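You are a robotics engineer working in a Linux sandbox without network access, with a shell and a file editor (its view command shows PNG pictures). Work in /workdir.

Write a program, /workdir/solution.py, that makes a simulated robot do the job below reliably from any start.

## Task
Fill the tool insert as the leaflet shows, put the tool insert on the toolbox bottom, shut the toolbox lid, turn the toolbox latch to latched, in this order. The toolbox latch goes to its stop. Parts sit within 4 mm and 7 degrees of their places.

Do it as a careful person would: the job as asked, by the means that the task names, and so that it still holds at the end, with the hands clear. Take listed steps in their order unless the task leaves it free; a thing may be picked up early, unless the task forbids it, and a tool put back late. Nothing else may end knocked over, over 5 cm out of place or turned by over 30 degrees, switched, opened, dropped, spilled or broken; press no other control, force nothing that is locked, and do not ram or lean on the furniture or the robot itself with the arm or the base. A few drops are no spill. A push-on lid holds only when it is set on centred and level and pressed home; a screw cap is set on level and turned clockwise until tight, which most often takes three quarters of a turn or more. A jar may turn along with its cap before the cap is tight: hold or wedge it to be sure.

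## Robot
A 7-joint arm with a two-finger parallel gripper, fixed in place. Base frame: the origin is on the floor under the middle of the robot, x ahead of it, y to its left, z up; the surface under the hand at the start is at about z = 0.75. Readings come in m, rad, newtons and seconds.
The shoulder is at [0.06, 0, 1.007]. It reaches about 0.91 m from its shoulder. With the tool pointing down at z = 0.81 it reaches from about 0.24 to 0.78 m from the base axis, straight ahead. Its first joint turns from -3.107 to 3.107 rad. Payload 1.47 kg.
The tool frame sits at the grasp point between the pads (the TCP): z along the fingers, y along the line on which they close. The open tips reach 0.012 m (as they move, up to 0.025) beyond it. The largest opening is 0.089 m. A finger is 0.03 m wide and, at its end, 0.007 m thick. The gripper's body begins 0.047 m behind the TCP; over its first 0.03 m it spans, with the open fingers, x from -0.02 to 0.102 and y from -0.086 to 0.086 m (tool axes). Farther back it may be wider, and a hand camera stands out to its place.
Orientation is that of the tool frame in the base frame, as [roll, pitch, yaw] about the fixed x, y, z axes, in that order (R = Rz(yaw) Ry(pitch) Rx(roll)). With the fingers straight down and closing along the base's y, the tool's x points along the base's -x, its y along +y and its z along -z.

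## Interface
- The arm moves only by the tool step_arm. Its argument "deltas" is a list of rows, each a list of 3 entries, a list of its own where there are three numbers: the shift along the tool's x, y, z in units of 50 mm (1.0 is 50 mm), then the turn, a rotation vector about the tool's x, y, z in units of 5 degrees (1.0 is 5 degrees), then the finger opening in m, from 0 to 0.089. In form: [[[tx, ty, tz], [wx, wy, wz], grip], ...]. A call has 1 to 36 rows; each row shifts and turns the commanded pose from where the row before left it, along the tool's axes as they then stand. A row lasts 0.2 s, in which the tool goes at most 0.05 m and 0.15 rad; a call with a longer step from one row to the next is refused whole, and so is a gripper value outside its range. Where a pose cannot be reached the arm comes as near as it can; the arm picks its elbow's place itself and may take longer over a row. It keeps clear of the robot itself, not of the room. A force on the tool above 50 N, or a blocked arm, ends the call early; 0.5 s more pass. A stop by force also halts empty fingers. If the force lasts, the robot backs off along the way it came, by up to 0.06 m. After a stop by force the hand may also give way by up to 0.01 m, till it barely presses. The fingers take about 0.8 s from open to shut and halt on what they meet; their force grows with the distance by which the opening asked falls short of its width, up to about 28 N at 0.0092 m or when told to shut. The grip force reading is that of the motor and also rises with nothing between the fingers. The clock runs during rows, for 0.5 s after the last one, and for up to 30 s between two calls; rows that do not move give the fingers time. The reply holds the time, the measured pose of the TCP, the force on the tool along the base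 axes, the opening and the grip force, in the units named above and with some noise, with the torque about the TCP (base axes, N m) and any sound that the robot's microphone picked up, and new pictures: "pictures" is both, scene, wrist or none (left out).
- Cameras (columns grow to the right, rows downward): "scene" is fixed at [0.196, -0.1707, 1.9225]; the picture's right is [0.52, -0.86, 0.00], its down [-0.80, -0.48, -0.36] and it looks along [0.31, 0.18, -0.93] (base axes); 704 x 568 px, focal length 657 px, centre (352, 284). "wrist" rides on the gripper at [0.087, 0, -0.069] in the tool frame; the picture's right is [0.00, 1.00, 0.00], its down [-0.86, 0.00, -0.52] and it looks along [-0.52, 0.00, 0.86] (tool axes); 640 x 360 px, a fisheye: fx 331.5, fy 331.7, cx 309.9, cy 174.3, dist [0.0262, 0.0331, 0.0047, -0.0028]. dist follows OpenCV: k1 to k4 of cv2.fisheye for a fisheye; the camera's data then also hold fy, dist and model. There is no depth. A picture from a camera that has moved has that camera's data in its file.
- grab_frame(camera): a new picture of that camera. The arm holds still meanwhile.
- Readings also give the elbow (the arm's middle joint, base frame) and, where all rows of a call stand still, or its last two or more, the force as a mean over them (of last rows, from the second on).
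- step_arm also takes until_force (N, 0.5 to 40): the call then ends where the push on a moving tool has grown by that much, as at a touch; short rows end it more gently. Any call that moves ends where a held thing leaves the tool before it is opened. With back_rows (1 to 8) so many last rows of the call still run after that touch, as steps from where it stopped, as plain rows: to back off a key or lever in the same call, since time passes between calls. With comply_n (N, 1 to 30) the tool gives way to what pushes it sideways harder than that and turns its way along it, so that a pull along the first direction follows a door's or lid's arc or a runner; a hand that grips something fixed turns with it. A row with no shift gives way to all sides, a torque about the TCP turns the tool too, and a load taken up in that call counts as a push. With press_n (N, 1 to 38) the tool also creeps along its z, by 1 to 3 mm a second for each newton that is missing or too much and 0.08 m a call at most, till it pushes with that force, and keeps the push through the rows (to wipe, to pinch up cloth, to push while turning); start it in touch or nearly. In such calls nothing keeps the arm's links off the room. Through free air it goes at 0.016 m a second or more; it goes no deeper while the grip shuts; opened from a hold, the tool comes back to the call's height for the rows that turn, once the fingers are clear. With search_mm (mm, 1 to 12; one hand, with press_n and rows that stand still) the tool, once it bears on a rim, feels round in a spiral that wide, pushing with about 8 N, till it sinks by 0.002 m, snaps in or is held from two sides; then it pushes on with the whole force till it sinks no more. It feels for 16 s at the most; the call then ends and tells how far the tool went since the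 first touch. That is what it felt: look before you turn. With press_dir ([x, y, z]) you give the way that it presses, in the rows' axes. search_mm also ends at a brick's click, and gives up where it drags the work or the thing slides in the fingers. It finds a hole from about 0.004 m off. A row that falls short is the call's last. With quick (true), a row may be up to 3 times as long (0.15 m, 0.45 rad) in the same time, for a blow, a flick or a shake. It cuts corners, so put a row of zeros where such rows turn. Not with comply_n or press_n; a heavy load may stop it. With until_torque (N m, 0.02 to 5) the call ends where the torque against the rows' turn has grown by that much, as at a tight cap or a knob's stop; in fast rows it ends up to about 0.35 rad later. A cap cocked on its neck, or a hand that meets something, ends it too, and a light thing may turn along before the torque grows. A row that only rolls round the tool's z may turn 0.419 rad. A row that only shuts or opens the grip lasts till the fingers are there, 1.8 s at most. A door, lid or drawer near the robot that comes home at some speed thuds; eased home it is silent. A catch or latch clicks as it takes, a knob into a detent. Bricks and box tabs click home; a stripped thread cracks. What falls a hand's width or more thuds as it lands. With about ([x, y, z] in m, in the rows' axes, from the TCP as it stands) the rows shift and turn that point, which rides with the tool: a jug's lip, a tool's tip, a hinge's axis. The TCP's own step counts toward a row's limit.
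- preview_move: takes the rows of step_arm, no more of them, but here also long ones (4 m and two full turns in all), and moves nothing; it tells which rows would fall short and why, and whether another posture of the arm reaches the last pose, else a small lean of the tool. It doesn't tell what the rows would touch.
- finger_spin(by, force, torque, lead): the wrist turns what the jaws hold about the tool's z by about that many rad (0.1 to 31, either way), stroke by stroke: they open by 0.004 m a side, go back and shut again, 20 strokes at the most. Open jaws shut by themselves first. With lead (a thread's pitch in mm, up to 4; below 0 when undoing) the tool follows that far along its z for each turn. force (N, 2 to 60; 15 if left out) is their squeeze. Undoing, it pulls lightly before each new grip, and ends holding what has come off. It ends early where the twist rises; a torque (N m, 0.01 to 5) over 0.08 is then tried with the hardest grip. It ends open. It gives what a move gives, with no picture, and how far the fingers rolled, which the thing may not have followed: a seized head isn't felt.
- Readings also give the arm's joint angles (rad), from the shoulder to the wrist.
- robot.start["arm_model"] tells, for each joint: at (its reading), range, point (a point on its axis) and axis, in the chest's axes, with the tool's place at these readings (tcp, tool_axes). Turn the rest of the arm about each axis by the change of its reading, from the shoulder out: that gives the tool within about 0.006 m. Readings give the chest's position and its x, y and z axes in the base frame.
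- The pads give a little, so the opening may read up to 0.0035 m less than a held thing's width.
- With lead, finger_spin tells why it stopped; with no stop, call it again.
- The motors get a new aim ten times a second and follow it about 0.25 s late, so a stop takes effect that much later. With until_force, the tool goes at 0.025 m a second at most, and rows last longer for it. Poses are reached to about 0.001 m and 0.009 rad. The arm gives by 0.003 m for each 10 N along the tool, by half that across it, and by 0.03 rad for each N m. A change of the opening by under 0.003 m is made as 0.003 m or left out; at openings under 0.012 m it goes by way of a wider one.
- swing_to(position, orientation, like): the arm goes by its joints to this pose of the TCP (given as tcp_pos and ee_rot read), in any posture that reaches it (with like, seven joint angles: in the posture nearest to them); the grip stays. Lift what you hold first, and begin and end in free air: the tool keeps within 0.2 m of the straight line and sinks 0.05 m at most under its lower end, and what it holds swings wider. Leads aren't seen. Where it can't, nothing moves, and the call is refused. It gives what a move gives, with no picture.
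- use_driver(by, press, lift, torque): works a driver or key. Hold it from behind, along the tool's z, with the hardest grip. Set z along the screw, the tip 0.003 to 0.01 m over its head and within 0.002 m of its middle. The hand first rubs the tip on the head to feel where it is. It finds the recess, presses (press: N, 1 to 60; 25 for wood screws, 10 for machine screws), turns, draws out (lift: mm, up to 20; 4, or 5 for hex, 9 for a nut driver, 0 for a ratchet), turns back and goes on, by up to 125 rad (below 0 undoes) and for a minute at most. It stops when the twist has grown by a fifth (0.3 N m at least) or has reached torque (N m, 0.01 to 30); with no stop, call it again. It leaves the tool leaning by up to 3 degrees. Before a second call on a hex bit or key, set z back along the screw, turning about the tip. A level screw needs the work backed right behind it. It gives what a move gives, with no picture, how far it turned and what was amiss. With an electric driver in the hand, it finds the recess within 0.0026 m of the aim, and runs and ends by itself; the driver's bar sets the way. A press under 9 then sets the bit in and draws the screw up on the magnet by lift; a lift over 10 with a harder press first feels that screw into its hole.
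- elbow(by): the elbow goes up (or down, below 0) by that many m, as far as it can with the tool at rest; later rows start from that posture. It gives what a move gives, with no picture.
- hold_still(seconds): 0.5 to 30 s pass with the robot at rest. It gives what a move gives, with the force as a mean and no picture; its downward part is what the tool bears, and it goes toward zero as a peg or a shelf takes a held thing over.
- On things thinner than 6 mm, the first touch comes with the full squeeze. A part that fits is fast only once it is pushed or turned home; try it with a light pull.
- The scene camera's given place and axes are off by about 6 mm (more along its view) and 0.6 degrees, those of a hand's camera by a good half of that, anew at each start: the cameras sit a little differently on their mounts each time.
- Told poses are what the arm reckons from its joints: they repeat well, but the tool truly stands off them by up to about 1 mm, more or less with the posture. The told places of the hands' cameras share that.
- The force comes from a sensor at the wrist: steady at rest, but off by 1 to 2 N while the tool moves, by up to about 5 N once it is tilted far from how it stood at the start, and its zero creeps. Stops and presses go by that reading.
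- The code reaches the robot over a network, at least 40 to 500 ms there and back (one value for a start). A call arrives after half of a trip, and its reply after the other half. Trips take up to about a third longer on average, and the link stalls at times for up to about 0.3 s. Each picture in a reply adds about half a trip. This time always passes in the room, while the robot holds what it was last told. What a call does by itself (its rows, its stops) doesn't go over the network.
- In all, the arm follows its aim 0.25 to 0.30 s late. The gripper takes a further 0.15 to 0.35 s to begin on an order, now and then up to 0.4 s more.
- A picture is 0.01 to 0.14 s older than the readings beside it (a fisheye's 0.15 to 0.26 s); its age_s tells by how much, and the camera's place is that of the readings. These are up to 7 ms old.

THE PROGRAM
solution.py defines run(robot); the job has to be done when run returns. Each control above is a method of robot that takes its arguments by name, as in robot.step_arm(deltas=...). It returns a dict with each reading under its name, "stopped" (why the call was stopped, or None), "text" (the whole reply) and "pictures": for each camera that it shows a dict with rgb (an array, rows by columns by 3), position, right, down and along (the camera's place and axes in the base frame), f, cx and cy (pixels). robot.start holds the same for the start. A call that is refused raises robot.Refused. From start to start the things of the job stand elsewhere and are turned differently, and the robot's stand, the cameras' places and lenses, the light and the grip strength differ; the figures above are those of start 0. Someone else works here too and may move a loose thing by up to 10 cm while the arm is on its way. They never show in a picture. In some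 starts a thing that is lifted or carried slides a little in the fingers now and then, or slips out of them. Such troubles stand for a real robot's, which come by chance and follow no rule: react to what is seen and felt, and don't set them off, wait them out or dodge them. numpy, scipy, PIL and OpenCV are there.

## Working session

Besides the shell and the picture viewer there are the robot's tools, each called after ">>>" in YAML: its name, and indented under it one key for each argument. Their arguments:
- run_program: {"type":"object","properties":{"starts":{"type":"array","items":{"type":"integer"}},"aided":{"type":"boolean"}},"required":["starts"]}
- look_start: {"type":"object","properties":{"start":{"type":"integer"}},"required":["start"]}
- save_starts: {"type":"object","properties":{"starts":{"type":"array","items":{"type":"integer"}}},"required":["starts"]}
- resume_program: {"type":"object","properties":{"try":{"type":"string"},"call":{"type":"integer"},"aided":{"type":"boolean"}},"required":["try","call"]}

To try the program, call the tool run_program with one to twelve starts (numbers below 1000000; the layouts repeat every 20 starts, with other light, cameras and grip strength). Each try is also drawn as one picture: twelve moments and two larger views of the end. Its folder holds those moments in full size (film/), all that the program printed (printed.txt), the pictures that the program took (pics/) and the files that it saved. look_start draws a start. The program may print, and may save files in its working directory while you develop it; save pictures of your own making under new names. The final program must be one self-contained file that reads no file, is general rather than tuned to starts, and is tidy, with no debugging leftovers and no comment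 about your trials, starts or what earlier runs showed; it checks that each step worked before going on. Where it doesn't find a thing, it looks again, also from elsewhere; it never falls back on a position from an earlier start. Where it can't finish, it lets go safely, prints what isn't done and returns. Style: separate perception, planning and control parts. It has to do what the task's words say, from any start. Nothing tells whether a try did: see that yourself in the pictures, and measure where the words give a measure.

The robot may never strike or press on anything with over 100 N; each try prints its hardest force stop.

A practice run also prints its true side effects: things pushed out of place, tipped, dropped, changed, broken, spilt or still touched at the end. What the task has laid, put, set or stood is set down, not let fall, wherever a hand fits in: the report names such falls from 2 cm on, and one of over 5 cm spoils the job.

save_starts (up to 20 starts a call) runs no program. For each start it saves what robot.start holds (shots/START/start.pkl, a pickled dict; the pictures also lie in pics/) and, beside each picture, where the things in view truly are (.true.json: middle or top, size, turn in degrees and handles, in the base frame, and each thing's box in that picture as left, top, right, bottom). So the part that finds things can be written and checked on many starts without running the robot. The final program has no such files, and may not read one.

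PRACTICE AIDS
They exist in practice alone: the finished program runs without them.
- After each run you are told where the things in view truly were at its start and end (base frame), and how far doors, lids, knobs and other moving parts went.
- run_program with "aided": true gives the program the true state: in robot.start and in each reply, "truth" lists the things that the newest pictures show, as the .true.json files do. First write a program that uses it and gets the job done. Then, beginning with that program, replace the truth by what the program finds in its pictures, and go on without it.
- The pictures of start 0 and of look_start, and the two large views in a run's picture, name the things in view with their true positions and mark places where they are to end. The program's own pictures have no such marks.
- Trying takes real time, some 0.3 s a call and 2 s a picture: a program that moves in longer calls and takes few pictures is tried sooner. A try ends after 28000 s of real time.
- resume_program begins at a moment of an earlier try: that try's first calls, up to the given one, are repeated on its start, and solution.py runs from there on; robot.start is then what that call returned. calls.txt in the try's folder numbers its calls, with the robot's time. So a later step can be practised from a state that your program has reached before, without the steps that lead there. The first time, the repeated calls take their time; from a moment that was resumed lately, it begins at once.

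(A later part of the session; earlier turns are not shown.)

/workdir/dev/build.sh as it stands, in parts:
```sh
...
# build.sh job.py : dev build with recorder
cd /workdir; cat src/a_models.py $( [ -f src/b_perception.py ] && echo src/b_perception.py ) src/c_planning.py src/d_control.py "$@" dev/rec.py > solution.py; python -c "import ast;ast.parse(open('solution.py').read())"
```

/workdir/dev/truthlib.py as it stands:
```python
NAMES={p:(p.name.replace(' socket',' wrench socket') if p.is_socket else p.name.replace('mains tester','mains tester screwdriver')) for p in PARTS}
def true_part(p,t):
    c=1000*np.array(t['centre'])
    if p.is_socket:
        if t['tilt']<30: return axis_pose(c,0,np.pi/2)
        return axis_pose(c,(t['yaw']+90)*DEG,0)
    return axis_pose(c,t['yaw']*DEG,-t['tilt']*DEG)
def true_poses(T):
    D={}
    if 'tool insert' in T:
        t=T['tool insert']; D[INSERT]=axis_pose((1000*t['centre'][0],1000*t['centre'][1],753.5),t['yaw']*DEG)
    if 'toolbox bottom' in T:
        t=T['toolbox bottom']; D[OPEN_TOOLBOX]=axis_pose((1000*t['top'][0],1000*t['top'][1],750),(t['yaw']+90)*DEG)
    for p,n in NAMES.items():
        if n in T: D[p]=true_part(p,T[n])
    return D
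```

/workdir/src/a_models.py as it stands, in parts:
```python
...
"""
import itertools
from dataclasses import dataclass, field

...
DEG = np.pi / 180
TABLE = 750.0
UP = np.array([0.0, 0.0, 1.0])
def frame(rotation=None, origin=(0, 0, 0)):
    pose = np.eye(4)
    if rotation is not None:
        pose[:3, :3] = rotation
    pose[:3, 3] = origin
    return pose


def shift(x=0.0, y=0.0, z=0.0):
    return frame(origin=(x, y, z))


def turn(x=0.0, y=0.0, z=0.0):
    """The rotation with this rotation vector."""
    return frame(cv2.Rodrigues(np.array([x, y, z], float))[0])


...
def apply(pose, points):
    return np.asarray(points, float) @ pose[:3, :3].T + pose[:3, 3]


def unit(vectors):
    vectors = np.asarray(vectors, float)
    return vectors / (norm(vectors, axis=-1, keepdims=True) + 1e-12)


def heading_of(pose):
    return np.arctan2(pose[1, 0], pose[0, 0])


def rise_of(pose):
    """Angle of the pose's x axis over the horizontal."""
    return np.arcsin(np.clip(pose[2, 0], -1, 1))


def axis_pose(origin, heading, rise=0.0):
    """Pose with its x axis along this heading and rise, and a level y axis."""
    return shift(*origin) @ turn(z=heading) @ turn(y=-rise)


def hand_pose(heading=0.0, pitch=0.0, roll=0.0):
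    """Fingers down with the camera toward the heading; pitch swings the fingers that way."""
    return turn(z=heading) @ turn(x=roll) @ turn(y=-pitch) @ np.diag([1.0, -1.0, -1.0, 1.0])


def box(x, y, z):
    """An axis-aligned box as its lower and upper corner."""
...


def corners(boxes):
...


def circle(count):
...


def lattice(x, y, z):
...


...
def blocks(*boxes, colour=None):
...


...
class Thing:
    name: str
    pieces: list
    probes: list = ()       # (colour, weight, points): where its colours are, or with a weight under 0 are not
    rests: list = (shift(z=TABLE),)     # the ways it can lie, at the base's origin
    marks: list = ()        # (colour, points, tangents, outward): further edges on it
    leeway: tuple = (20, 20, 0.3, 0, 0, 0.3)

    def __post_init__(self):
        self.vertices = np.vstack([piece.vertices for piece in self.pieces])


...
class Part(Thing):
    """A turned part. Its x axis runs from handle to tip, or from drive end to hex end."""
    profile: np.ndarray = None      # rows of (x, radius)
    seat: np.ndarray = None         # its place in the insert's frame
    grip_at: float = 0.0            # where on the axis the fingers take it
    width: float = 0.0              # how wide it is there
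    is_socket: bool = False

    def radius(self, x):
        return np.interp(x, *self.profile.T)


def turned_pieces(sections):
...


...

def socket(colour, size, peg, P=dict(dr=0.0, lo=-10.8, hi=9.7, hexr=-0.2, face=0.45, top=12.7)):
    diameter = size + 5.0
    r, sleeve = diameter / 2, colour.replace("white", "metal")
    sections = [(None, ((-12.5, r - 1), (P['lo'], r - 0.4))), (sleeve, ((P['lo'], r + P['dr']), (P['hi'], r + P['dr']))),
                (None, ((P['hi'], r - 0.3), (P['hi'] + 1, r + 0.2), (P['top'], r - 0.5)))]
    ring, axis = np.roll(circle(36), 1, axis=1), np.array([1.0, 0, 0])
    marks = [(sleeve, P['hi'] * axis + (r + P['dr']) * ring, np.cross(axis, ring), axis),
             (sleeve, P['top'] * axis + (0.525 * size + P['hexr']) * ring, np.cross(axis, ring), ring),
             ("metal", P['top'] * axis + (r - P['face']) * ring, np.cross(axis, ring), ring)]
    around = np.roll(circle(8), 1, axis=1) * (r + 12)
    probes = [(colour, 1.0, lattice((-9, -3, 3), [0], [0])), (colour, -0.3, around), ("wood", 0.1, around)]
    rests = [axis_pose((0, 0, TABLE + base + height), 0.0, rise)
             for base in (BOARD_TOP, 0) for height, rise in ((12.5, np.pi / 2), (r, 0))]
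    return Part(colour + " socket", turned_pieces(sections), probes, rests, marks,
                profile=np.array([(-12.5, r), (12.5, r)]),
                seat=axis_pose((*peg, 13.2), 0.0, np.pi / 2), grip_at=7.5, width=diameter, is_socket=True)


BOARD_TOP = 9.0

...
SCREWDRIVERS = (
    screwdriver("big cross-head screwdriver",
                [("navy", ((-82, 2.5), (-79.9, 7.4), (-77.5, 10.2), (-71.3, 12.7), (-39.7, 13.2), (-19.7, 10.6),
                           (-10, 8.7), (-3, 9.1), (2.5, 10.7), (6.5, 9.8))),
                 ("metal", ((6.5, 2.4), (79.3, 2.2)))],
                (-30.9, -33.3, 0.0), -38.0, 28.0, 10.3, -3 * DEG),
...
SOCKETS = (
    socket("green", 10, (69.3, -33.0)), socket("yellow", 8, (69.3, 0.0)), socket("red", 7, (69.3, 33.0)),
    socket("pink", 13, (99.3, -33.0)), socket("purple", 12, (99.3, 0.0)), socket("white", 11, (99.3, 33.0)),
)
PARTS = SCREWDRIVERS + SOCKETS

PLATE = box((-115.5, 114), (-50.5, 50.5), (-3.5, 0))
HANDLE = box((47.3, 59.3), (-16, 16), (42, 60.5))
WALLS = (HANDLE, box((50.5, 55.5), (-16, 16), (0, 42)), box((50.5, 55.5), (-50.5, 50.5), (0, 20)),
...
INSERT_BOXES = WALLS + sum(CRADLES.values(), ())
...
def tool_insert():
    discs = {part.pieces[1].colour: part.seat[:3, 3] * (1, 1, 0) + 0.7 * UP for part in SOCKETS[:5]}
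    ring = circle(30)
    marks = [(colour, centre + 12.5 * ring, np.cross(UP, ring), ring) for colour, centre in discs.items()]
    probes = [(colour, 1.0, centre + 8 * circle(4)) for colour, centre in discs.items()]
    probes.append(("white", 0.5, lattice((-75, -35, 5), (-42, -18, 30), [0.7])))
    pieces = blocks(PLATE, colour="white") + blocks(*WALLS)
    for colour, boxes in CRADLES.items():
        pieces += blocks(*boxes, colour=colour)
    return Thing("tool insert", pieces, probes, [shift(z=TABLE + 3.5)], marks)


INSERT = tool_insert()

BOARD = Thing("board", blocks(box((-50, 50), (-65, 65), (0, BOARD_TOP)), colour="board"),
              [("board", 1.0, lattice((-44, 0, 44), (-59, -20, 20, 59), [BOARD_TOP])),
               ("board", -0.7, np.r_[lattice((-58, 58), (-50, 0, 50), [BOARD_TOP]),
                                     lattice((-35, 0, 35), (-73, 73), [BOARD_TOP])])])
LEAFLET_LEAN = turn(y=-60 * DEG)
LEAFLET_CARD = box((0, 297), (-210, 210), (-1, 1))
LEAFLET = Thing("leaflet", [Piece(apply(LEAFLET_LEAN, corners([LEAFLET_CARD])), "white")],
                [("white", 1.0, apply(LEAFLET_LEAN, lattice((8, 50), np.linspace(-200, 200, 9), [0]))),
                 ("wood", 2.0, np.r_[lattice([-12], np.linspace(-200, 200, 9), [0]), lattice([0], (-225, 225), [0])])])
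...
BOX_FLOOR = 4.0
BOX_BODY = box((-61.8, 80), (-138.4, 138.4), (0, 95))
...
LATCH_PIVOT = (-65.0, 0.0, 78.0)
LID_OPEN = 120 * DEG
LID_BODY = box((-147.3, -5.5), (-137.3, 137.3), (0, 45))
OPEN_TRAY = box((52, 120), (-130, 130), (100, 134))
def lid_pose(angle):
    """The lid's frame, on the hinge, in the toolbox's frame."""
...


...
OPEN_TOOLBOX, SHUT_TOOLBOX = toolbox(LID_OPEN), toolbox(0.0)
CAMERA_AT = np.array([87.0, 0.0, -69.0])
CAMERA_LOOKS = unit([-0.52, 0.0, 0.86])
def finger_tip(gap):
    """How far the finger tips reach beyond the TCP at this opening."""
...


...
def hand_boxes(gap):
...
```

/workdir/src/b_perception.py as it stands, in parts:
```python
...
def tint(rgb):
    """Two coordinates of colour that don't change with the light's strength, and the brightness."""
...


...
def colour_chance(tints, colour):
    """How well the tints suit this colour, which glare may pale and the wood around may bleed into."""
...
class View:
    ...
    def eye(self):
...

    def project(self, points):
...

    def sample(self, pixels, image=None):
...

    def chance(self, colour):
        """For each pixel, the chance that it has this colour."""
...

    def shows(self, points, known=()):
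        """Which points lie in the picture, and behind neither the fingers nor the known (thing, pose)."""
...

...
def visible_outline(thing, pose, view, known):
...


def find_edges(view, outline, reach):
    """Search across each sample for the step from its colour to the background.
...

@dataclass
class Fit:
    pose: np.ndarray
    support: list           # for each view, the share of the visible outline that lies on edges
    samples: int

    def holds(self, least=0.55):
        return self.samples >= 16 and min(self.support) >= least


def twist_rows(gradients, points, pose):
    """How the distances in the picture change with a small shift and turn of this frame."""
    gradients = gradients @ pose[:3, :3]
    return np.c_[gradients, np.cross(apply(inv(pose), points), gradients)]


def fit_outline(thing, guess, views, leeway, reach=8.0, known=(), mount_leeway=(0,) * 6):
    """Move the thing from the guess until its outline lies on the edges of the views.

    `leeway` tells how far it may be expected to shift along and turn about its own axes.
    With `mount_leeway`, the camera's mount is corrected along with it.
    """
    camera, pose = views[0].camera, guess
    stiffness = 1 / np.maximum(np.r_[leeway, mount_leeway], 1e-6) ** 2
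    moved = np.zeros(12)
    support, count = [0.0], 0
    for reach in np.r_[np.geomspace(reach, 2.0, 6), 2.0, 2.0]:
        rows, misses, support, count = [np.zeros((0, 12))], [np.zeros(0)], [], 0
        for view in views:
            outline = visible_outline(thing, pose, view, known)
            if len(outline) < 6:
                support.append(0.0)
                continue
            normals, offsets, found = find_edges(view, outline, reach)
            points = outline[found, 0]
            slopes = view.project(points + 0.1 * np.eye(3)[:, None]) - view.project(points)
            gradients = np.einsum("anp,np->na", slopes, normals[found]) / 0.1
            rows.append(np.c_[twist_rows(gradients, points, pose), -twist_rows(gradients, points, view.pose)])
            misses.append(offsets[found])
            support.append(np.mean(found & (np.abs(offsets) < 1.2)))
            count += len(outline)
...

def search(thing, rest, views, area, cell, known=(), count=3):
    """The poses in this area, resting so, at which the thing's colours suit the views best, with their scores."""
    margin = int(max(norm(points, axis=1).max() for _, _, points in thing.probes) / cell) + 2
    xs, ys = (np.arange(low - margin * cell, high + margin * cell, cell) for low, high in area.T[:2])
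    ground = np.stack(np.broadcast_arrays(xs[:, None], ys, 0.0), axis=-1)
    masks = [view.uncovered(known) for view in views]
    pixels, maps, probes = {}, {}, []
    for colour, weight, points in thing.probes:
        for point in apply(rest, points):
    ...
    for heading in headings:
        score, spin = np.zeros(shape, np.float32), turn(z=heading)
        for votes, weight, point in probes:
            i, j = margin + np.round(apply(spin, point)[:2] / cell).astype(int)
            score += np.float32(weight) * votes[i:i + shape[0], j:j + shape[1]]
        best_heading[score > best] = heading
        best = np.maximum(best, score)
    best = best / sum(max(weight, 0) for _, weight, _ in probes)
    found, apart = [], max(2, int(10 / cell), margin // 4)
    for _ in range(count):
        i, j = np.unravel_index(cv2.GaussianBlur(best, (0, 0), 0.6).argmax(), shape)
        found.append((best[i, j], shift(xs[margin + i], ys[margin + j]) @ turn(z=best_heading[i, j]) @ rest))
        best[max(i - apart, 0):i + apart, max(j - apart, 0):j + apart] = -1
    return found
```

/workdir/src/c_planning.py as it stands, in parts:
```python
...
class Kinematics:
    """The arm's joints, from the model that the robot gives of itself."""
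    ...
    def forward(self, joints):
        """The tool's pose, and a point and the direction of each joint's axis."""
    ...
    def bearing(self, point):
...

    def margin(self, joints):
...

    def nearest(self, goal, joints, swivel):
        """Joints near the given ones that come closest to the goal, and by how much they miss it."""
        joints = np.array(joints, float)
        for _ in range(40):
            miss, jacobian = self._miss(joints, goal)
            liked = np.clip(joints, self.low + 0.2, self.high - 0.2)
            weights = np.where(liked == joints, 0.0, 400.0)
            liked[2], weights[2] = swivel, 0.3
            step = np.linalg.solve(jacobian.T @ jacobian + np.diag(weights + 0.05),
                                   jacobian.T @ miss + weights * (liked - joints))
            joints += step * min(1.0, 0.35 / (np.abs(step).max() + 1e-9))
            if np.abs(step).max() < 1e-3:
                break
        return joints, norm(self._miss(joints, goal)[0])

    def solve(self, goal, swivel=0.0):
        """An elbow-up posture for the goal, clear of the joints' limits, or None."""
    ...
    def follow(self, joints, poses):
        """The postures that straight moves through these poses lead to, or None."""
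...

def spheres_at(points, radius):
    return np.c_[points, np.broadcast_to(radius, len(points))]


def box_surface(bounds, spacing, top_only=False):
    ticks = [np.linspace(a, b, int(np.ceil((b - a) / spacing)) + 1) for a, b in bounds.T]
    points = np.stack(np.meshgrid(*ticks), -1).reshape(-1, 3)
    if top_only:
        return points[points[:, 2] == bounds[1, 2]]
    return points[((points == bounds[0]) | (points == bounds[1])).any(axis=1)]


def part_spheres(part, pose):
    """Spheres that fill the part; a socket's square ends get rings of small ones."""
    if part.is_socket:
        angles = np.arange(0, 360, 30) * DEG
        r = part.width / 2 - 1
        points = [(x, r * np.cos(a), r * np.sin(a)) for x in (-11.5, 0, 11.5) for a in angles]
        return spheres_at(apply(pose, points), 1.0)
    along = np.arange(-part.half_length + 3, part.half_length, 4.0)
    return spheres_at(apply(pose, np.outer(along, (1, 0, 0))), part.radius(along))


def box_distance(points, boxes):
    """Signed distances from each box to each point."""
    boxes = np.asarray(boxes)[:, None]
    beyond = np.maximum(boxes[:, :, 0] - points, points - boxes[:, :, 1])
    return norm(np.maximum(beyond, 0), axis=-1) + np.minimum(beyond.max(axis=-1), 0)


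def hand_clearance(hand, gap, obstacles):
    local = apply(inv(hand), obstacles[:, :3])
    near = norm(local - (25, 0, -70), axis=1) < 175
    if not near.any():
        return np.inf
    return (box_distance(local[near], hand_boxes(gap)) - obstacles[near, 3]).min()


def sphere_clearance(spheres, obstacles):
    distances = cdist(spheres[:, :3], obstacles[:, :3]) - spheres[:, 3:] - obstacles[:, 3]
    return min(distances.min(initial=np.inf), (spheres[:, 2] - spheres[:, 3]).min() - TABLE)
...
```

```bash
cd /workdir && cp -r src src_old2 && python - <<'E'
import re
p='src/a_models.py'; s=open(p).read()
a=s.index('def socket('); b=s.index('BOARD_TOP = 9.0')
s=s[:a]+'''def socket(colour, size, peg):
    r, sleeve = size / 2 + 2.5, colour.replace("white", "metal")
    sections = [(None, ((-12.5, r - 1), (-10.8, r - 0.4))), (sleeve, ((-10.8, r), (9.7, r))),
                (None, ((9.7, r - 0.3), (10.7, r + 0.2), (12.7, r - 0.5)))]
    ring, axis = np.roll(circle(36), 1, axis=1), np.array([1.0, 0, 0])
    marks = [(sleeve, 9.7 * axis + r * ring, np.cross(axis, ring), axis),
             (sleeve, 12.7 * axis + (0.525 * size - 0.2) * ring, np.cross(axis, ring), ring),
             ("metal", 12.7 * axis + (r - 0.45) * ring, np.cross(axis, ring), ring)]
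    around = np.roll(circle(8), 1, axis=1) * (r + 12)
    probes = [(colour, 1.0, lattice((-9, -3, 3), [0], [0])), (colour, -0.3, around), ("wood", 0.1, around)]
    rests = [axis_pose((0, 0, TABLE + base + height), 0.0, rise)
             for height, rise in ((12.5, np.pi / 2), (r, 0)) for base in (0, BOARD_TOP)]
    return Part(colour + " socket", turned_pieces(sections), probes, rests, marks,
                profile=np.array([(-12.5, r), (12.5, r)]),
                seat=axis_pose((*peg, 13.2), 0.0, np.pi / 2), width=2 * r, is_socket=True)


'''+s[b:]
s=s.replace('''    leeway: tuple = (20, 20, 0.3, 0, 0, 0.3)

    def __post_init__(self):
        self.vertices = np.vstack([piece.vertices for piece in self.pieces])
''','''    width: float = 0.0      # how wide it is where the fingers take it
    is_socket: bool = False

    def __post_init__(self):
        self.vertices = np.vstack([piece.vertices for piece in self.pieces])
''')
s=s.replace('''    width: float = 0.0              # how wide it is there
    is_socket: bool = False
''','')
s=s.replace('return Thing("tool insert", pieces, probes, [shift(z=TABLE + 3.5)], marks)','return Thing("tool insert", pieces, probes, [shift(z=TABLE + 3.5)], marks, width=12.0)')
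s=s.replace('PARTS = SCREWDRIVERS + SOCKETS\n','PARTS = SCREWDRIVERS + SOCKETS\nTESTER = SCREWDRIVERS[3]\nPEG_HEIGHT = 11.0\n')
s=s.replace('import itertools\nfrom dataclasses import dataclass, field','import functools\nimport itertools\nfrom dataclasses import dataclass')
s=s.replace('''def axis_pose(origin''','''def stands(pose):
    return abs(rise_of(pose)) > np.pi / 4


def level_frame(pose):
    return shift(*pose[:3, 3]) @ turn(z=heading_of(pose))


def apart(a, b):
    """The distance between two poses, and the angle between their x axes."""
    return norm(a[:3, 3] - b[:3, 3]), np.arccos(np.clip(a[:3, 0] @ b[:3, 0], -1, 1))


def axis_pose(origin''')
open(p,'w').write(s)

p='src/b_perception.py'; s=open(p).read()
a=s.index('@dataclass\nclass Fit'); b=s.index('def search(')
s=s[:a]+'''@dataclass
class Fit:
    pose: np.ndarray
    support: list           # for each view, the share of the visible outline that lies on edges
    colour: float = 0.0     # how much of the thing shows its colours

    @property
    def score(self):
        return np.mean(self.support) + 0.3 * self.colour


def twist_rows(gradients, points, pose):
    """How the distances in the picture change with a small shift and turn of this frame."""
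    gradients = gradients @ pose[:3, :3]
    return np.c_[gradients, np.cross(apply(inv(pose), points), gradients)]


def fit_outline(thing, guess, views, leeway, reach=8.0, known=(), axes=None, mount_leeway=(0,) * 6):
    """Move the thing from the guess until its outline lies on the edges of the views.

    `leeway` tells how far it may be expected to shift along and turn about the `axes`, by default level
    ones at its origin. With `mount_leeway`, the camera's mount is corrected along with it.
    """
    camera, pose = views[0].camera, guess
    axes = level_frame(guess) if axes is None else axes
    on_axes = inv(axes) @ guess
    stiffness = 1 / np.maximum(np.r_[leeway, mount_leeway], 1e-6) ** 2
    moved, support = np.zeros(12), []
    for reach in np.r_[np.geomspace(reach, 2.0, 6), 2.0, 2.0]:
        rows, misses, support = [np.zeros((0, 12))], [np.zeros(0)], []
        for view in views:
            outline = visible_outline(thing, pose, view, known)
            if len(outline) < 6:
                support.append(0.0)
                continue
            normals, offsets, found = find_edges(view, outline, reach)
            points = outline[found, 0]
            slopes = view.project(points + 0.1 * np.eye(3)[:, None]) - view.project(points)
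            gradients = np.einsum("anp,np->na", slopes, normals[found]) / 0.1
            rows.append(np.c_[twist_rows(gradients, points, axes), -twist_rows(gradients, points, view.pose)])
            misses.append(offsets[found])
            support.append(np.mean(found & (np.abs(offsets) < 1.2)))
        rows, misses = np.vstack(rows), np.concatenate(misses)
        step = np.zeros(12)
        for spread in np.geomspace(reach, max(0.4, reach / 5), 6):
            weights = 0.5 / (1 + ((misses - rows @ step) / spread) ** 2)
            step = np.linalg.solve(rows.T * weights @ rows + np.diag(stiffness),
                                   rows.T @ (weights * misses) - stiffness * moved)
        moved += step
        axes = axes @ shift(*step[:3]) @ turn(*step[3:6])
        pose = axes @ on_axes
        camera.mount = camera.mount @ shift(*step[6:9]) @ turn(*step[9:])
    return Fit(pose, support)


def colour_share(view, colour, points, known):
    """For each of the points that the view shows, the chance that it has this colour."""
    points = points[view.shows(points, known)]
    return colour_chance(tint(view.sample(view.project(points)[None])[0]), colour) if len(points) else np.zeros(0)


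def track(thing, guess, views, leeway, reach=8.0, known=(), axes=None):
    """The thing's fit near the guess, or None if the views don't show it there."""
    views = [view for view in views if len(visible_outline(thing, guess, view, known)) >= 12]
    if not views:
        return None
    fit = fit_outline(thing, guess, views, leeway, reach, known, axes)
    chances = np.concatenate([colour_share(view, colour, apply(fit.pose, points), known) for view in views
                              for colour, weight, points in thing.probes if weight > 0 and colour != "wood"])
    fit.colour = chances.mean() if len(chances) else 0.5
    return fit if min(fit.support) >= 0.5 and fit.colour >= 0.2 else None


'''+s[b:]
s=s.replace('found, apart = [], max(2, int(10 / cell), margin // 4)','found, gap = [], max(2, int(10 / cell), margin // 4)').replace('best[max(i - apart, 0):i + apart, max(j - apart, 0):j + apart] = -1','best[max(i - gap, 0):i + gap, max(j - gap, 0):j + gap] = -1')
s+='''

def square_around(point, half):
    return np.array([point - half, point + half])


def end_for_end(part, pose):
    """The part turned round about the middle of its coloured stretch."""
    middle = part.probes[0][2].mean(axis=0)
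    turned = turn(z=np.pi) @ frame(pose[:3, :3])
    origin = apply(pose, middle) - apply(turned, middle)
    return shift(*origin[:2], pose[2, 3]) @ turned


def detect(thing, views, area, known=()):
    """The best fit of the thing anywhere in this area, or None."""
    is_part = isinstance(thing, Part)
    found = [hit for rest in thing.rests for hit in search(thing, rest, views, area, 2.5 if is_part else 5.0, known)]
    guesses = [pose for score, pose in sorted(found, key=lambda hit: -hit[0])[:8] if score > 0.2]
    if thing in SCREWDRIVERS:
        guesses = guesses[:4] + [end_for_end(thing, pose) for pose in guesses[:4]]
    fits = [track(thing, pose, views, (8, 8, 1.5 * is_part, 0, 0, 0.3), 10.0, known) for pose in guesses]
    return max(filter(None, fits), key=lambda fit: fit.score, default=None)


def opening_colour(socket, pose, view, known):
    """How much of the socket's colour shows in the face of its +x end: much in the hex end, little in the other."""
    face = [(12.5, 0, 0) + share * (socket.width / 2 - 2.5) * np.roll(circle(12), 1, axis=1) for share in (0.7, 0.9)]
    chances = colour_share(view, socket.probes[0][0], apply(pose, np.vstack(face)), known)
    return chances.mean() if len(chances) else 0.0


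def bare_table(views, spots):
    """Those of the spots round which the views show nothing but the table."""
    patch = np.vstack([radius * circle(12) for radius in (12, 30, 50)])
    chances = [np.concatenate([colour_share(view, "wood", spot + patch, ()) for view in views]) for spot in spots]
    return [spot for spot, chance in zip(spots, chances) if len(chance) >= len(patch) and chance.mean() > 0.9]
'''
open(p,'w').write(s)

p='src/c_planning.py'; s=open(p).read()
a=s.index('def spheres_at(')
s=s[:a]+'''def spheres_at(points, radius):
    return np.c_[points, np.broadcast_to(radius, len(points))]


def moved(pose, spheres):
    return spheres_at(apply(pose, spheres[:, :3]), spheres[:, 3])


def box_surface(bounds, spacing, faces=(0, 1, 2)):
    """Points on those of the box's faces that are square to these axes."""
    points = lattice(*(np.linspace(a, b, int(np.ceil((b - a) / spacing)) + 1) for a, b in bounds.T))
    return points[((points == bounds[0]) | (points == bounds[1]))[:, faces].any(axis=1)]


def box_top(bounds, spacing):
    return box_surface(box(*bounds.T[:2], bounds[[1, 1], 2]), spacing)


@functools.cache
def spheres_of(thing):
    """Spheres that stand for the thing in its own frame; the large things are padded."""
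    if thing.is_socket:
        ring = np.roll(circle(12), 1, axis=1) * (thing.width / 2 - 1)
        return spheres_at(np.vstack([ring + (x, 0, 0) for x in (-11.5, 0, 11.5)]), 1.0)
    if thing in SCREWDRIVERS:
        along = np.arange(thing.profile[0, 0] + 3, thing.profile[-1, 0], 4.0)
        return spheres_at(lattice(along, [0], [0]), thing.radius(along) + 0.3)
    if thing is INSERT:
        pegs = [(*socket.seat[:2, 3], PEG_HEIGHT - 2.5, 2.5) for socket in SOCKETS]
        points = np.vstack([box_top(b, 4.0) for b in INSERT_BOXES] + [box_top(PLATE, 6.0)])
        return np.vstack([spheres_at(points, 0.0), pegs])
    if thing is BOARD:
        return spheres_at(box_top(BOARD_SLAB + [[-3, -3, 0], [3, 3, 0]], 5.0), 0.0)
    if thing is LEAFLET:
        return spheres_at(apply(LEAFLET_LEAN, box_top(LEAFLET_CARD, 20.0)), 10.0)
    is_open = thing is OPEN_TOOLBOX
    points = [box_surface(BOX_BODY, 20.0, (0, 1)), apply(lid_pose(LID_OPEN * is_open), box_surface(LID_BODY, 20.0))]
    return spheres_at(np.vstack(points + [box_surface(OPEN_TRAY, 20.0)] * is_open), 10.0)


def box_distance(points, boxes):
    """Signed distances from each box to each point."""
    boxes = np.asarray(boxes)[:, None]
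    beyond = np.maximum(boxes[:, :, 0] - points, points - boxes[:, :, 1])
    return norm(np.maximum(beyond, 0), axis=-1) + np.minimum(beyond.max(axis=-1), 0)


def hand_clearance(hand, gap, obstacles, within=45.0):
    """The least distance of the hand from the obstacles, up to `within`."""
    boxes = np.array(hand_boxes(gap))
    local = moved(inv(hand), obstacles)
    pad = within + local[:, 3:]
    local = local[((local[:, :3] > boxes.min(axis=(0, 1)) - pad) & (local[:, :3] < boxes.max(axis=(0, 1)) + pad)).all(1)]
    return (box_distance(local[:, :3], boxes) - local[:, 3]).min(initial=within)


def sphere_clearance(spheres, obstacles):
    distances = cdist(spheres[:, :3], obstacles[:, :3]) - spheres[:, 3:] - obstacles[:, 3]
    return min(distances.min(initial=np.inf), (spheres[:, 2] - spheres[:, 3]).min() - TABLE)


def lowest_point(hand, gap):
    return apply(hand, corners(hand_boxes(gap)))[:, 2].min()


class Scene(dict):
    """The pose at which each thing was last seen."""

    def __init__(self):
        super().__init__()
        self.seated = set()         # the parts that ride in the insert
        self.free_spots = []

    def group(self, thing):
        return [thing, *self.seated] if thing is INSERT else [thing]

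    def place(self, thing, pose):
        """Set the thing's pose, and move along what rides in it."""
        for rider in self.group(thing)[1:]:
            self[rider] = pose @ inv(self[thing]) @ self[rider]
        self[thing] = pose

    def known(self, *without):
        return [(thing, pose) for thing, pose in self.items() if thing not in without]

    def spheres(self, things):
        return np.vstack([np.zeros((0, 4))] + [moved(self[thing], spheres_of(thing)) for thing in things])

    def obstacles(self, without=None):
        return self.spheres([thing for thing in self if thing not in self.group(without)])


# ---- Ways to hold things and places to put them

HOVER = 70.0
OPEN_TO_TAKE = 9.0
OPEN_TO_LEAVE = 5.0
STRAIGHT_DOWN = np.array([(0, 0, HOVER), (0, 0, 25), (0, 0, 0)])
UNDER_THE_HANDLE = np.array([(-6, 0, HOVER), (-6, 0, 25), (-6, 0, 17), (0, 0, 13), (0, 0, 0)])
PAST_THE_TRAY = np.array([(-3.5, 0, 150), (-3.5, 0, 100), (-3.5, 0, 62), (0, 0, 46), (0, 0, 0)])


@dataclass
class Errand:
    """A thing's way from where it is to one of several places."""
    thing: Thing
    holds: list             # (cost, the thing's pose in the hand)
    places: list            # (cost, the thing's pose on the carrier)
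    carrier: Thing = None   # None for the table
    way_in: np.ndarray = None       # offsets from the place, along the carrier's axes, from the hover down


def hold(pose, point, hand, gap, depth):
    """How a thing at this pose lies in a hand, turned so, whose lowest corner is `depth` under the point."""
    hand = shift(*point) @ hand @ shift(z=-finger_tip(gap))
    return inv(shift(z=point[2] - depth - lowest_point(hand, gap)) @ hand) @ pose


def level_holds(part, pitches, slides):
    """Holds across a part that lies along the x axis."""
    pose = frame(part.rests[2 * part.is_socket][:3, :3])
    depths = {min(8.0, part.width / 2 - spare) for spare in (2.0, 3.5)} | {3.5}
    return [(abs(pitch / 10) ** 1.5 + (slide / 8) ** 2 + 2 * (max(depths) - depth) ** 0.5 + 0.5 * (heading == 0),
             hold(pose, apply(pose, (part.grip_at + slide, 0, 0)), hand_pose(heading, pitch * DEG), part.width, depth))
            for heading, pitch, slide, depth in itertools.product((0, np.pi), pitches, slides, depths)]


def upright_holds(socket):
    pose = axis_pose((0, 0, 0), 0.0, np.pi / 2)
    return [((pitch / 10) ** 2 + (slide / 6) ** 2 + (15 - depth) / 3,
             hold(pose, (slide, 0, 12.5), hand_pose(0.0, pitch * DEG), socket.width, depth))
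            for pitch, slide, depth in itertools.product((0, -10, 10, 20), (0, -6, 6, 10), (15.0, 11.0))]


def tilting_hold(socket):
    """A hold that leaves the hand clear of the table with the socket lying, and with it standing hex end up."""
    return [(0.0, hold(np.eye(4), (-1.5, 0, 0), hand_pose(np.pi, 55 * DEG), socket.width, socket.width / 2 - 1.5))]


def handle_holds():
    return [(abs(pitch) / 10, hold(np.eye(4), HANDLE.mean(axis=0), hand_pose(heading, pitch * DEG), INSERT.width, 12.0))
            for heading, pitch in itertools.product((np.pi / 2, -np.pi / 2), (0, -10, 10, 20))]


def stances(thing, pose, rolls=(0,)):
    """The pose, turned about the thing's axis in the ways that leave it the same, with their costs."""
    if thing.is_socket and stands(pose):
        return [(0.0, pose @ turn(x=spin)) for spin in np.arange(0, 360, 15) * DEG]
    return [(3 * (roll / 10) ** 2, pose @ turn(x=roll * DEG)) for roll in rolls]


def seat_errand(part):
    holds = upright_holds(part) if part.is_socket else level_holds(part, (0, -10, 10, -20, 20, 30), (0, -8, 8))
    return Errand(part, holds, stances(part, part.seat), INSERT, UNDER_THE_HANDLE if part is TESTER else STRAIGHT_DOWN)


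def stow_errand():
    places = [(0.0, shift(2.5, 0, BOX_FLOOR + 3.5) @ turn(z=side * np.pi / 2)) for side in (1, -1)]
    return Errand(INSERT, handle_holds(), places, OPEN_TOOLBOX, PAST_THE_TRAY)


# ---- The hand's paths at the lid and the latch, in the toolbox's frame

def on_lid_tab(angle):
    """The hand as it pinches the lid's tab; it pitches so as to stay clear of the lid and the table."""
    radius = np.interp(angle, (105 * DEG, LID_OPEN), (148.7, 149.5))
    pitch = np.interp(angle, (0, 65 * DEG, LID_OPEN), (80 * DEG, 100 * DEG, 45 * DEG))
    return shift(*apply(lid_pose(angle), (-radius, 0, 4.5))) @ hand_pose(0.0, pitch) @ shift(12.5, 0, -21.5)


def drawn_back(hand, distance):
    return hand @ shift(z=-distance)


def latch_lift():
    """The pinch that swings the hanging latch out."""
    pinch = shift(*apply(turn(y=8 * DEG), (0, 0, -24))) @ hand_pose(0.0, 70 * DEG) @ shift(-4, 0, -18)
    return [shift(*LATCH_PIVOT) @ turn(y=angle * DEG) @ pinch for angle in range(0, 61, 3)]


def latch_push():
    """The path on which the shut fingers push the latch up from below."""
    return [shift(*LATCH_PIVOT) @ shift(x, 0, z) @ hand_pose(0.0, 70 * DEG) @ shift(-15.5, 0, -25)
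            for x, z in ((-55, -29), (-12, -29), (-13, -22), (-14, -15), (-17, -5), (-18, 4))]


def latch_twist():
    """The pinch that twists the latch over its catch to its stop, without pushing the box."""
    pinch = shift(z=12) @ hand_pose(0.0, 4 * DEG) @ shift(-15.5, 0, -24.5)
    return [shift(*LATCH_PIVOT) @ turn(y=-angle * DEG) @ pinch for angle in range(47, -8, -2)]


class Planner:
    def __init__(self, kinematics, scene):
        self.kinematics = kinematics
        self.scene = scene

    def arm_clearance(self, joints, obstacles):
        tool, points, _ = self.kinematics.forward(joints)
        wrist = apply(tool, lattice([0], [0], (-170, -210, -247)))
        return sphere_clearance(spheres_at(np.vstack([wrist, np.linspace(points[5], points[3], 9)]), 48.0), obstacles)

    def clearance(self, joints, gap, obstacles, load=None):
        """Least distance of the arm, the hand and what it holds from all else."""
        hand = self.kinematics.forward(joints)[0]
        least = min(hand_clearance(hand, gap, obstacles), lowest_point(hand, gap) - TABLE,
                    self.arm_clearance(joints, obstacles))
        return least if load is None else min(least, sphere_clearance(moved(hand, load), obstacles))

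    def posture(self, poses, obstacles, swivels=(0.0,)):
        """Joints for the first pose from which straight moves lead through the others, or None."""
        for swivel in swivels:
            joints = self.kinematics.solve(poses[0], swivel)
            path = None if joints is None else self.kinematics.follow(joints, poses)
            if path is not None and all(self.arm_clearance(q, obstacles) > 5 for q in path):
                return joints
        return None

    def route(self, start, goal, gap, held=None):
        """Postures to go through from start to goal, as low as is safe."""
        obstacles, load = self.scene.obstacles(without=held), None
        ends = [self.kinematics.forward(q)[0] for q in (start, goal)]
        if held is not None:
            load = moved(inv(ends[0]), self.scene.spheres(self.scene.group(held)))
            load = load[::len(load) // 250 + 1]
        at_ends = [self.clearance(q, gap, obstacles, load) for q in (start, goal)]

        def raised(joints, level):
            hand = self.kinematics.forward(joints)[0]
            inward = unit((self.kinematics.shoulder - hand[:3, 3]) * (1, 1, 0))
            for retreat in (0, 25, 50, 100) if level > hand[2, 3] + 5 else ():
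                above = shift(*(retreat * inward + (level - hand[2, 3]) * UP)) @ hand
                found, miss = self.kinematics.nearest(above, joints, joints[2])
                if miss < 1 and self.kinematics.margin(found) > 0.1:
                    return found
            return joints

        def spare_room(postures):
            """Clearance beyond what is asked: 25 mm, less close to the two ends."""
            least = np.inf
            for a, b in zip(postures, postures[1:]):
                for joints in np.linspace(a, b, int(np.abs((b - a) * (8, 8, 5, 5, 3, 3, 2)).max() * 4) + 3)[1:]:
                    hand = self.kinematics.forward(joints)[0]
                    asked = min(25.0, *(room - 3 + 0.15 * norm((hand - end)[:2, 3])
                                        for room, end in zip(at_ends, ends)))
                    least = min(least, self.clearance(joints, gap, obstacles, load) - asked)
                    if least < -20:
                        return least
            return least

        options = []
        for level in (0, 840, 870, 910, 960, 1020, 1080, 1150):
            postures = [start, raised(start, level), raised(goal, level), goal]
            postures = [start] + [b for a, b in zip(postures, postures[1:]) if a is not b]
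            options.append((spare_room(postures), level, postures[1:]))
            if options[-1][0] >= 0:
                break
        return max(options, key=lambda option: option[:2])[2]

    def viewpoint(self, target, distance, headings, pitches, gap, held=None):
        """The first hand pose and posture from which the camera can safely look at the target, or None."""
        obstacles = self.scene.obstacles(without=held)
        for heading, pitch in itertools.product(headings, pitches):
            hand = hand_pose(heading, pitch * DEG)
            hand[:3, 3] = target - apply(hand, CAMERA_AT + distance * CAMERA_LOOKS)
            if hand_clearance(hand, gap, obstacles) > 20 and lowest_point(hand, gap) > TABLE + 35:
                joints = self.posture([hand], obstacles)
                if joints is not None:
                    return hand, joints
        return None

    def carrier_pose(self, errand):
        return self.scene[errand.carrier] if errand.carrier else np.eye(4)

    def way_in(self, errand, place, held):
        """The hand's poses from the hover down to the place."""
        return [self.carrier_pose(errand) @ shift(*offset) @ place @ inv(held) for offset in errand.way_in]

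    def way_to_grasp(self, thing, grasp):
        """The hand's poses from the hover down to this grasp, which is given in the thing's frame."""
        return [shift(*offset) @ self.scene[thing] @ grasp for offset in STRAIGHT_DOWN]

    @staticmethod
    def _crowding(way, gap, obstacles):
        """The cost of coming down this way, by how little room it leaves."""
        room = np.inf if lowest_point(way[-1], gap) > TABLE + 1 else 0.0
        for hand in way[::-1]:
            if room >= 0.3:
                room = min(room, hand_clearance(hand, gap, obstacles, within=4.0))
        return np.inf if room < 0.3 else 0.8 * (4.0 - room) ** 2

    def _cheapest(self, options, gap, obstacles, limit=np.inf):
        """Of the (cost, choice, way), the (cost with crowding, choice) that is least and in reach, or None."""
        rated = [(cost + self._crowding(way, gap, obstacles), choice, way) for cost, choice, way in options
                 if cost < limit and self.kinematics.may_reach(way[-1])]
        for cost, choice, way in sorted(rated, key=lambda option: option[0]):
            if cost < limit and self.posture(way, obstacles) is not None:
                return cost, choice
        return None

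    def place_for(self, errand, held, limit=np.inf):
        """The (cost, place) that suits a thing held so, or None."""
        options = [(cost, place, self.way_in(errand, place, held)) for cost, place in errand.places]
        return self._cheapest(options, errand.thing.width + OPEN_TO_LEAVE, self.scene.obstacles(errand.thing), limit)

    def grasp_for(self, errand):
        """The best grasp, in the thing's frame, from which the errand can be done, or None."""
        thing, best, least = errand.thing, None, np.inf
        pose, obstacles = self.scene[thing], self.scene.obstacles(thing)
        for cost, held in sorted(errand.holds, key=lambda option: option[0]):
            grasps = [(extra, stance @ inv(held)) for extra, stance in
                      stances(thing, pose, (0,) if thing is INSERT else (0, -5, 5, -10, 10, -15, 15))]
            options = [(extra, inv(pose) @ hand, self.way_to_grasp(thing, inv(pose) @ hand)) for extra, hand in grasps]
            take = self._cheapest(options, thing.width + OPEN_TO_TAKE, obstacles, least - cost)
            put = take and self.place_for(errand, held, least - cost - take[0])
            if put:
                best, least = take[1], cost + take[0] + put[0]
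        return best

    def table_errand(self, part, holds, rest):
        """To a free spot of the table, standing or lying square to the arm as this rest tells."""
        others = self.scene.obstacles(part)
        spots = [spot for spot in self.scene.free_spots if cdist([spot], others[:, :3]).min() > 90]
        places = []
        for spot in sorted(spots, key=lambda spot: norm(spot - self.scene[part][:3, 3]))[:3]:
            for side in (1,) if stands(rest) else (1, -1):
                places += stances(part, shift(*spot[:2]) @ turn(z=self.kinematics.bearing(spot) + side * np.pi / 2) @ rest)
        return Errand(part, holds, places, None, STRAIGHT_DOWN)
'''
s=s.replace('''    def nearest(self, goal''','''    def may_reach(self, goal):
        """A quick test that rules out goals far out of reach."""
        return norm(apply(goal, (0, 0, -247)) - self.shoulder) < 740

    def nearest(self, goal''')
open(p,'w').write(s)
p='src/a_models.py'; s=open(p).read()
s=s.replace('BOARD = Thing("board", blocks(box((-50, 50), (-65, 65), (0, BOARD_TOP)), colour="board"),','BOARD_SLAB = box((-50, 50), (-65, 65), (0, BOARD_TOP))\nBOARD = Thing("board", blocks(BOARD_SLAB, colour="board"),')
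open(p,'w').write(s)
E
cat > dev/tplan.py <<'E'
import sys,pickle,json,time
exec(''.join(open('/workdir/src/'+f).read() for f in ('a_models.py','c_planning.py')))
exec(open('/workdir/dev/truthlib.py').read())
np.set_printoptions(precision=2,suppress=True,linewidth=170)
def tilt(h): return np.degrees(np.arccos(np.clip(-h[2,2],-1,1)))
def load(i):
    s=pickle.load(open(f'/workdir/shots/{i}/start.pkl','rb'))
    T={t['name']:t for f in ('scene','wrist') for t in json.load(open(f'/workdir/shots/{i}/pics/000_{f}.true.json'))['things']}
    sc=Scene(); sc.update(true_poses(T)); K=Kinematics(s); P=Planner(K,sc)
    if OPEN_TOOLBOX not in sc:
        t=T['toolbox lid']; a=np.array(t['axis']); h=np.arctan2(-a[0],a[1]); sc[OPEN_TOOLBOX]=axis_pose(1000*np.array(t['pivot']),h)@shift(-85.5,0,-95)
    return sc,K,P
if __name__=='__main__':
  for i in map(int,sys.argv[1:]):
    sc,K,P=load(i); out=[]; T0=time.time()
    for part in PARTS+(INSERT,):
        if part not in sc: out.append('missing '+part.name); continue
        if part.is_socket and not stands(sc[part]): out.append('lying'); sc[part]=sc[INSERT]@part.seat; sc.seated.add(part); continue
        er=stow_errand() if part is INSERT else seat_errand(part)
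        t=time.time(); g=P.grasp_for(er)
        if g is None: out.append('NONE '+part.name); sc[part]=sc[INSERT]@part.seat; continue
        held=inv(g); h=sc[part]@g
        if part.is_socket or True:
            ax=unit(held[:3,0]*(1,0,1)); side=np.array([0,np.sign(held[1,1]) if abs(held[1,1])>1e-3 and not part.is_socket else 1,0])
            if part is not INSERT: held=frame(np.c_[ax,side,np.cross(ax,side)],held[:3,3])
        c,pl=P.place_for(er,held); put=P.way_in(er,pl,held)[-1]; ob=sc.obstacles(part)
        out.append('%s %d/%d c%.1f/%.1f %.0fs'%(part.name[:6],tilt(h)+.5,tilt(put)+.5,hand_clearance(h,part.width+9,ob,9),hand_clearance(put,part.width+5,ob,9),time.time()-t))
        if part is not INSERT: sc[part]=sc[INSERT]@part.seat; sc.seated.add(part)
    print(i,'|'.join(out),flush=True)
E
(python dev/tplan.py 0 1 2 3 4 5 6 7 8 9 > /tmp/a.txt 2>&1 & python dev/tplan.py 10 11 12 13 14 15 16 17 18 19 > /tmp/b.txt 2>&1; wait; cat /tmp/a.txt /tmp/b.txt)
```

```text
0 big cr 10/13 c9.0/0.5 0s|slim f 10/10 c9.0/1.4 0s|slim c 0/3 c9.0/1.8 0s|mains  20/18 c9.0/0.5 1s|green  10/10 c9.0/5.1 0s|yellow 10/10 c8.5/4.0 0s|red so 10/10 c6.7/5.1 0s|pink s 0/0 c9.0/9.0 0s|purple 0/0 c9.0/3.6 0s|white  0/0 c9.0/5.6 0s|tool i 10/10 c9.0/9.0 0s
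1 big cr 10/13 c9.0/0.5 0s|slim f 10/10 c9.0/1.4 0s|slim c 0/3 c9.0/1.8 0s|mains  20/18 c9.0/0.5 1s|green  10/10 c6.5/5.1 0s|yellow 10/10 c7.6/4.0 0s|red so 10/10 c7.3/5.1 0s|pink s 0/0 c9.0/9.0 0s|purple 0/0 c9.0/3.6 0s|white  0/0 c9.0/5.6 0s|tool i 10/10 c9.0/9.0 0s
2 big cr 10/13 c9.0/0.5 0s|slim f 10/10 c9.0/1.4 0s|slim c 0/3 c9.0/1.8 0s|mains  20/18 c9.0/0.5 1s|green  10/10 c9.0/5.1 0s|yellow 10/10 c6.5/4.0 0s|red so 10/10 c9.0/5.1 0s|pink s 0/0 c9.0/9.0 0s|lying|white  0/0 c9.0/5.6 0s|tool i 10/10 c9.0/9.0 0s
3 big cr 10/13 c9.0/0.5 0s|slim f 10/10 c9.0/1.4 0s|slim c 0/3 c9.0/1.8 0s|mains  20/18 c9.0/0.5 1s|green  10/10 c5.7/5.1 0s|yellow 10/10 c8.4/4.0 0s|red so 10/10 c7.5/5.1 0s|pink s 0/0 c9.0/9.0 0s|purple 0/0 c9.0/3.6 0s|white  0/0 c9.0/5.6 0s|tool i 10/10 c9.0/9.0 0s
4 big cr 10/13 c9.0/0.5 0s|slim f 30/30 c9.0/3.5 0s|slim c 0/3 c9.0/1.8 0s|mains  20/18 c9.0/0.5 1s|green  0/0 c5.0/4.5 0s|yellow 10/10 c9.0/4.0 0s|red so 10/10 c4.1/5.1 0s|pink s 0/0 c9.0/9.0 0s|purple 0/0 c7.8/3.6 0s|white  0/0 c9.0/5.6 0s|tool i 10/10 c9.0/9.0 0s
5 big cr 10/13 c9.0/0.5 0s|slim f 10/10 c7.2/1.4 1s|slim c 0/3 c9.0/1.8 0s|mains  20/18 c9.0/0.5 1s|green  10/10 c9.0/5.1 0s|yellow 10/10 c6.8/4.0 0s|red so 10/10 c9.0/5.1 0s|pink s 0/0 c9.0/9.0 0s|purple 0/0 c9.0/3.6 0s|white  0/0 c9.0/3.2 0s|tool i 10/10 c8.7/9.0 0s
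6 big cr 10/13 c9.0/0.5 0s|slim f 30/30 c9.0/3.5 0s|slim c 10/3 c9.0/1.8 1s|mains  20/18 c9.0/0.5 1s|green  10/10 c9.0/5.1 0s|yellow 10/10 c9.0/4.0 0s|red so 10/10 c9.0/5.1 0s|pink s 0/0 c9.0/9.0 0s|purple 0/0 c9.0/3.6 0s|white  0/0 c9.0/5.6 0s|tool i 10/10 c9.0/9.0 0s
7 big cr 10/13 c9.0/0.5 1s|slim f 30/30 c9.0/3.5 0s|slim c 22/17 c9.0/2.5 0s|mains  20/22 c9.0/0.3 1s|green  10/10 c5.7/5.1 0s|yellow 10/10 c3.7/4.0 0s|red so 10/10 c9.0/5.1 0s|pink s 0/0 c9.0/9.0 0s|purple 10/10 c9.0/3.7 0s|white  0/0 c9.0/5.6 0s|tool i 10/10 c9.0/9.0 0s
8 big cr 10/13 c9.0/0.5 0s|slim f 10/10 c9.0/1.4 0s|slim c 0/3 c9.0/1.8 0s|mains  20/18 c9.0/0.5 1s|green  10/10 c9.0/4.1 0s|yellow 10/10 c5.2/4.0 0s|red so 10/10 c9.0/5.1 0s|pink s 0/0 c9.0/9.0 0s|purple 0/0 c9.0/3.6 0s|white  0/0 c9.0/4.2 0s|tool i 10/10 c9.0/9.0 0s
9 big cr 10/13 c9.0/0.5 0s|slim f 30/30 c9.0/3.5 0s|slim c 11/7 c9.0/1.8 1s|mains  20/18 c9.0/0.5 1s|green  10/10 c9.0/5.1 0s|yellow 10/10 c7.3/4.0 0s|red so 10/10 c4.2/5.1 0s|pink s 0/0 c9.0/9.0 0s|purple 0/0 c8.0/3.6 0s|white  0/0 c9.0/5.6 0s|tool i 10/10 c9.0/9.0 0s
10 big cr 10/13 c9.0/0.5 0s|slim f 30/30 c9.0/3.5 0s|slim c 5/3 c9.0/1.8 0s|mains  20/22 c9.0/0.3 1s|green  10/10 c6.4/5.1 0s|yellow 10/10 c4.5/4.0 0s|red so 10/10 c6.8/5.1 0s|pink s 0/0 c9.0/9.0 0s|purple 0/0 c9.0/3.6 0s|white  0/0 c9.0/5.6 0s|tool i 10/10 c9.0/9.0 0s
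11 big cr 10/13 c9.0/0.5 0s|slim f 30/30 c9.0/3.5 0s|slim c 0/3 c9.0/1.8 0s|mains  20/18 c9.0/0.5 1s|green  10/10 c4.5/5.1 0s|yellow 10/10 c9.0/4.0 0s|red so 10/10 c9.0/5.1 0s|pink s 0/0 c9.0/9.0 0s|purple 0/0 c6.7/3.6 0s|white  0/0 c9.0/5.6 0s|tool i 10/10 c9.0/9.0 0s
12 big cr 10/13 c9.0/0.5 0s|slim f 30/30 c9.0/3.5 0s|slim c 5/3 c9.0/1.8 1s|mains  20/18 c9.0/0.5 1s|green  10/10 c9.0/5.1 0s|yellow 10/10 c9.0/4.0 0s|red so 10/10 c4.2/5.1 0s|pink s 0/0 c5.2/9.0 0s|purple 0/0 c9.0/3.6 0s|white  0/0 c9.0/5.6 0s|tool i 10/10 c9.0/9.0 0s
13 big cr 10/13 c9.0/0.5 0s|slim f 30/30 c9.0/3.5 0s|slim c 11/7 c9.0/1.8 0s|mains  20/18 c9.0/0.5 1s|green  10/10 c9.0/5.1 0s|yellow 10/10 c6.5/4.0 0s|red so 10/10 c9.0/5.1 0s|pink s 0/0 c5.2/9.0 0s|purple 0/0 c9.0/3.6 0s|white  0/0 c9.0/5.6 0s|tool i 10/10 c9.0/9.0 0s
14 big cr 10/13 c9.0/0.5 0s|slim f 30/30 c9.0/3.5 0s|slim c 0/3 c9.0/1.8 0s|mains  20/18 c9.0/0.5 1s|green  10/10 c9.0/5.1 0s|yellow 10/10 c7.9/4.0 0s|red so 10/10 c4.3/5.1 0s|pink s 0/0 c9.0/9.0 0s|purple 0/0 c9.0/3.6 0s|white  0/0 c9.0/5.6 0s|tool i 10/10 c9.0/3.3 0s
15 big cr 10/13 c9.0/0.5 0s|slim f 30/30 c9.0/3.5 0s|slim c 0/3 c9.0/1.8 0s|mains  20/18 c9.0/0.5 1s|green  10/10 c9.0/5.1 0s|yellow 10/10 c9.0/4.0 0s|red so 10/10 c9.0/5.1 0s|pink s 0/0 c9.0/9.0 0s|purple 0/0 c9.0/3.6 0s|white  0/0 c9.0/5.6 0s|tool i 10/10 c9.0/9.0 0s
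16 big cr 10/13 c9.0/0.5 0s|slim f 30/30 c9.0/3.5 1s|slim c 0/3 c9.0/1.8 0s|mains  20/18 c9.0/0.5 1s|green  10/10 c9.0/5.1 0s|yellow 10/10 c9.0/4.0 0s|red so 10/10 c9.0/5.1 0s|pink s 0/0 c9.0/9.0 0s|purple 0/0 c9.0/3.6 0s|white  0/0 c9.0/5.6 0s|tool i 10/10 c9.0/9.0 0s
17 big cr 10/13 c9.0/0.5 0s|slim f 30/30 c9.0/3.5 0s|slim c 0/3 c9.0/1.8 0s|mains  20/18 c9.0/0.5 1s|green  10/10 c9.0/5.1 0s|yellow 10/10 c4.9/4.0 0s|red so 10/10 c9.0/5.1 0s|pink s 0/0 c9.0/9.0 0s|purple 0/0 c9.0/3.6 0s|white  0/0 c9.0/5.6 0s|tool i 10/10 c9.0/9.0 0s
18 big cr 10/13 c9.0/0.5 0s|slim f 10/10 c9.0/1.4 1s|slim c 5/3 c9.0/1.8 1s|mains  20/22 c9.0/0.3 1s|green  10/10 c6.0/5.1 0s|yellow 10/10 c5.0/4.0 0s|red so 10/10 c5.4/5.1 0s|pink s 0/0 c9.0/9.0 0s|purple 0/0 c9.0/3.6 0s|white  0/0 c9.0/5.6 0s|tool i 10/10 c9.0/9.0 0s
19 big cr 10/13 c9.0/0.5 0s|slim f 10/10 c9.0/1.4 1s|slim c 10/13 c9.0/0.7 1s|mains  20/18 c9.0/0.5 1s|green  10/10 c9.0/5.1 0s|yellow 10/10 c9.0/4.0 0s|red so 10/10 c8.3/5.1 0s|lying|purple 0/0 c9.0/3.6 0s|white  0/0 c9.0/5.6 0s|tool i 10/10 c9.0/9.0 0s
```

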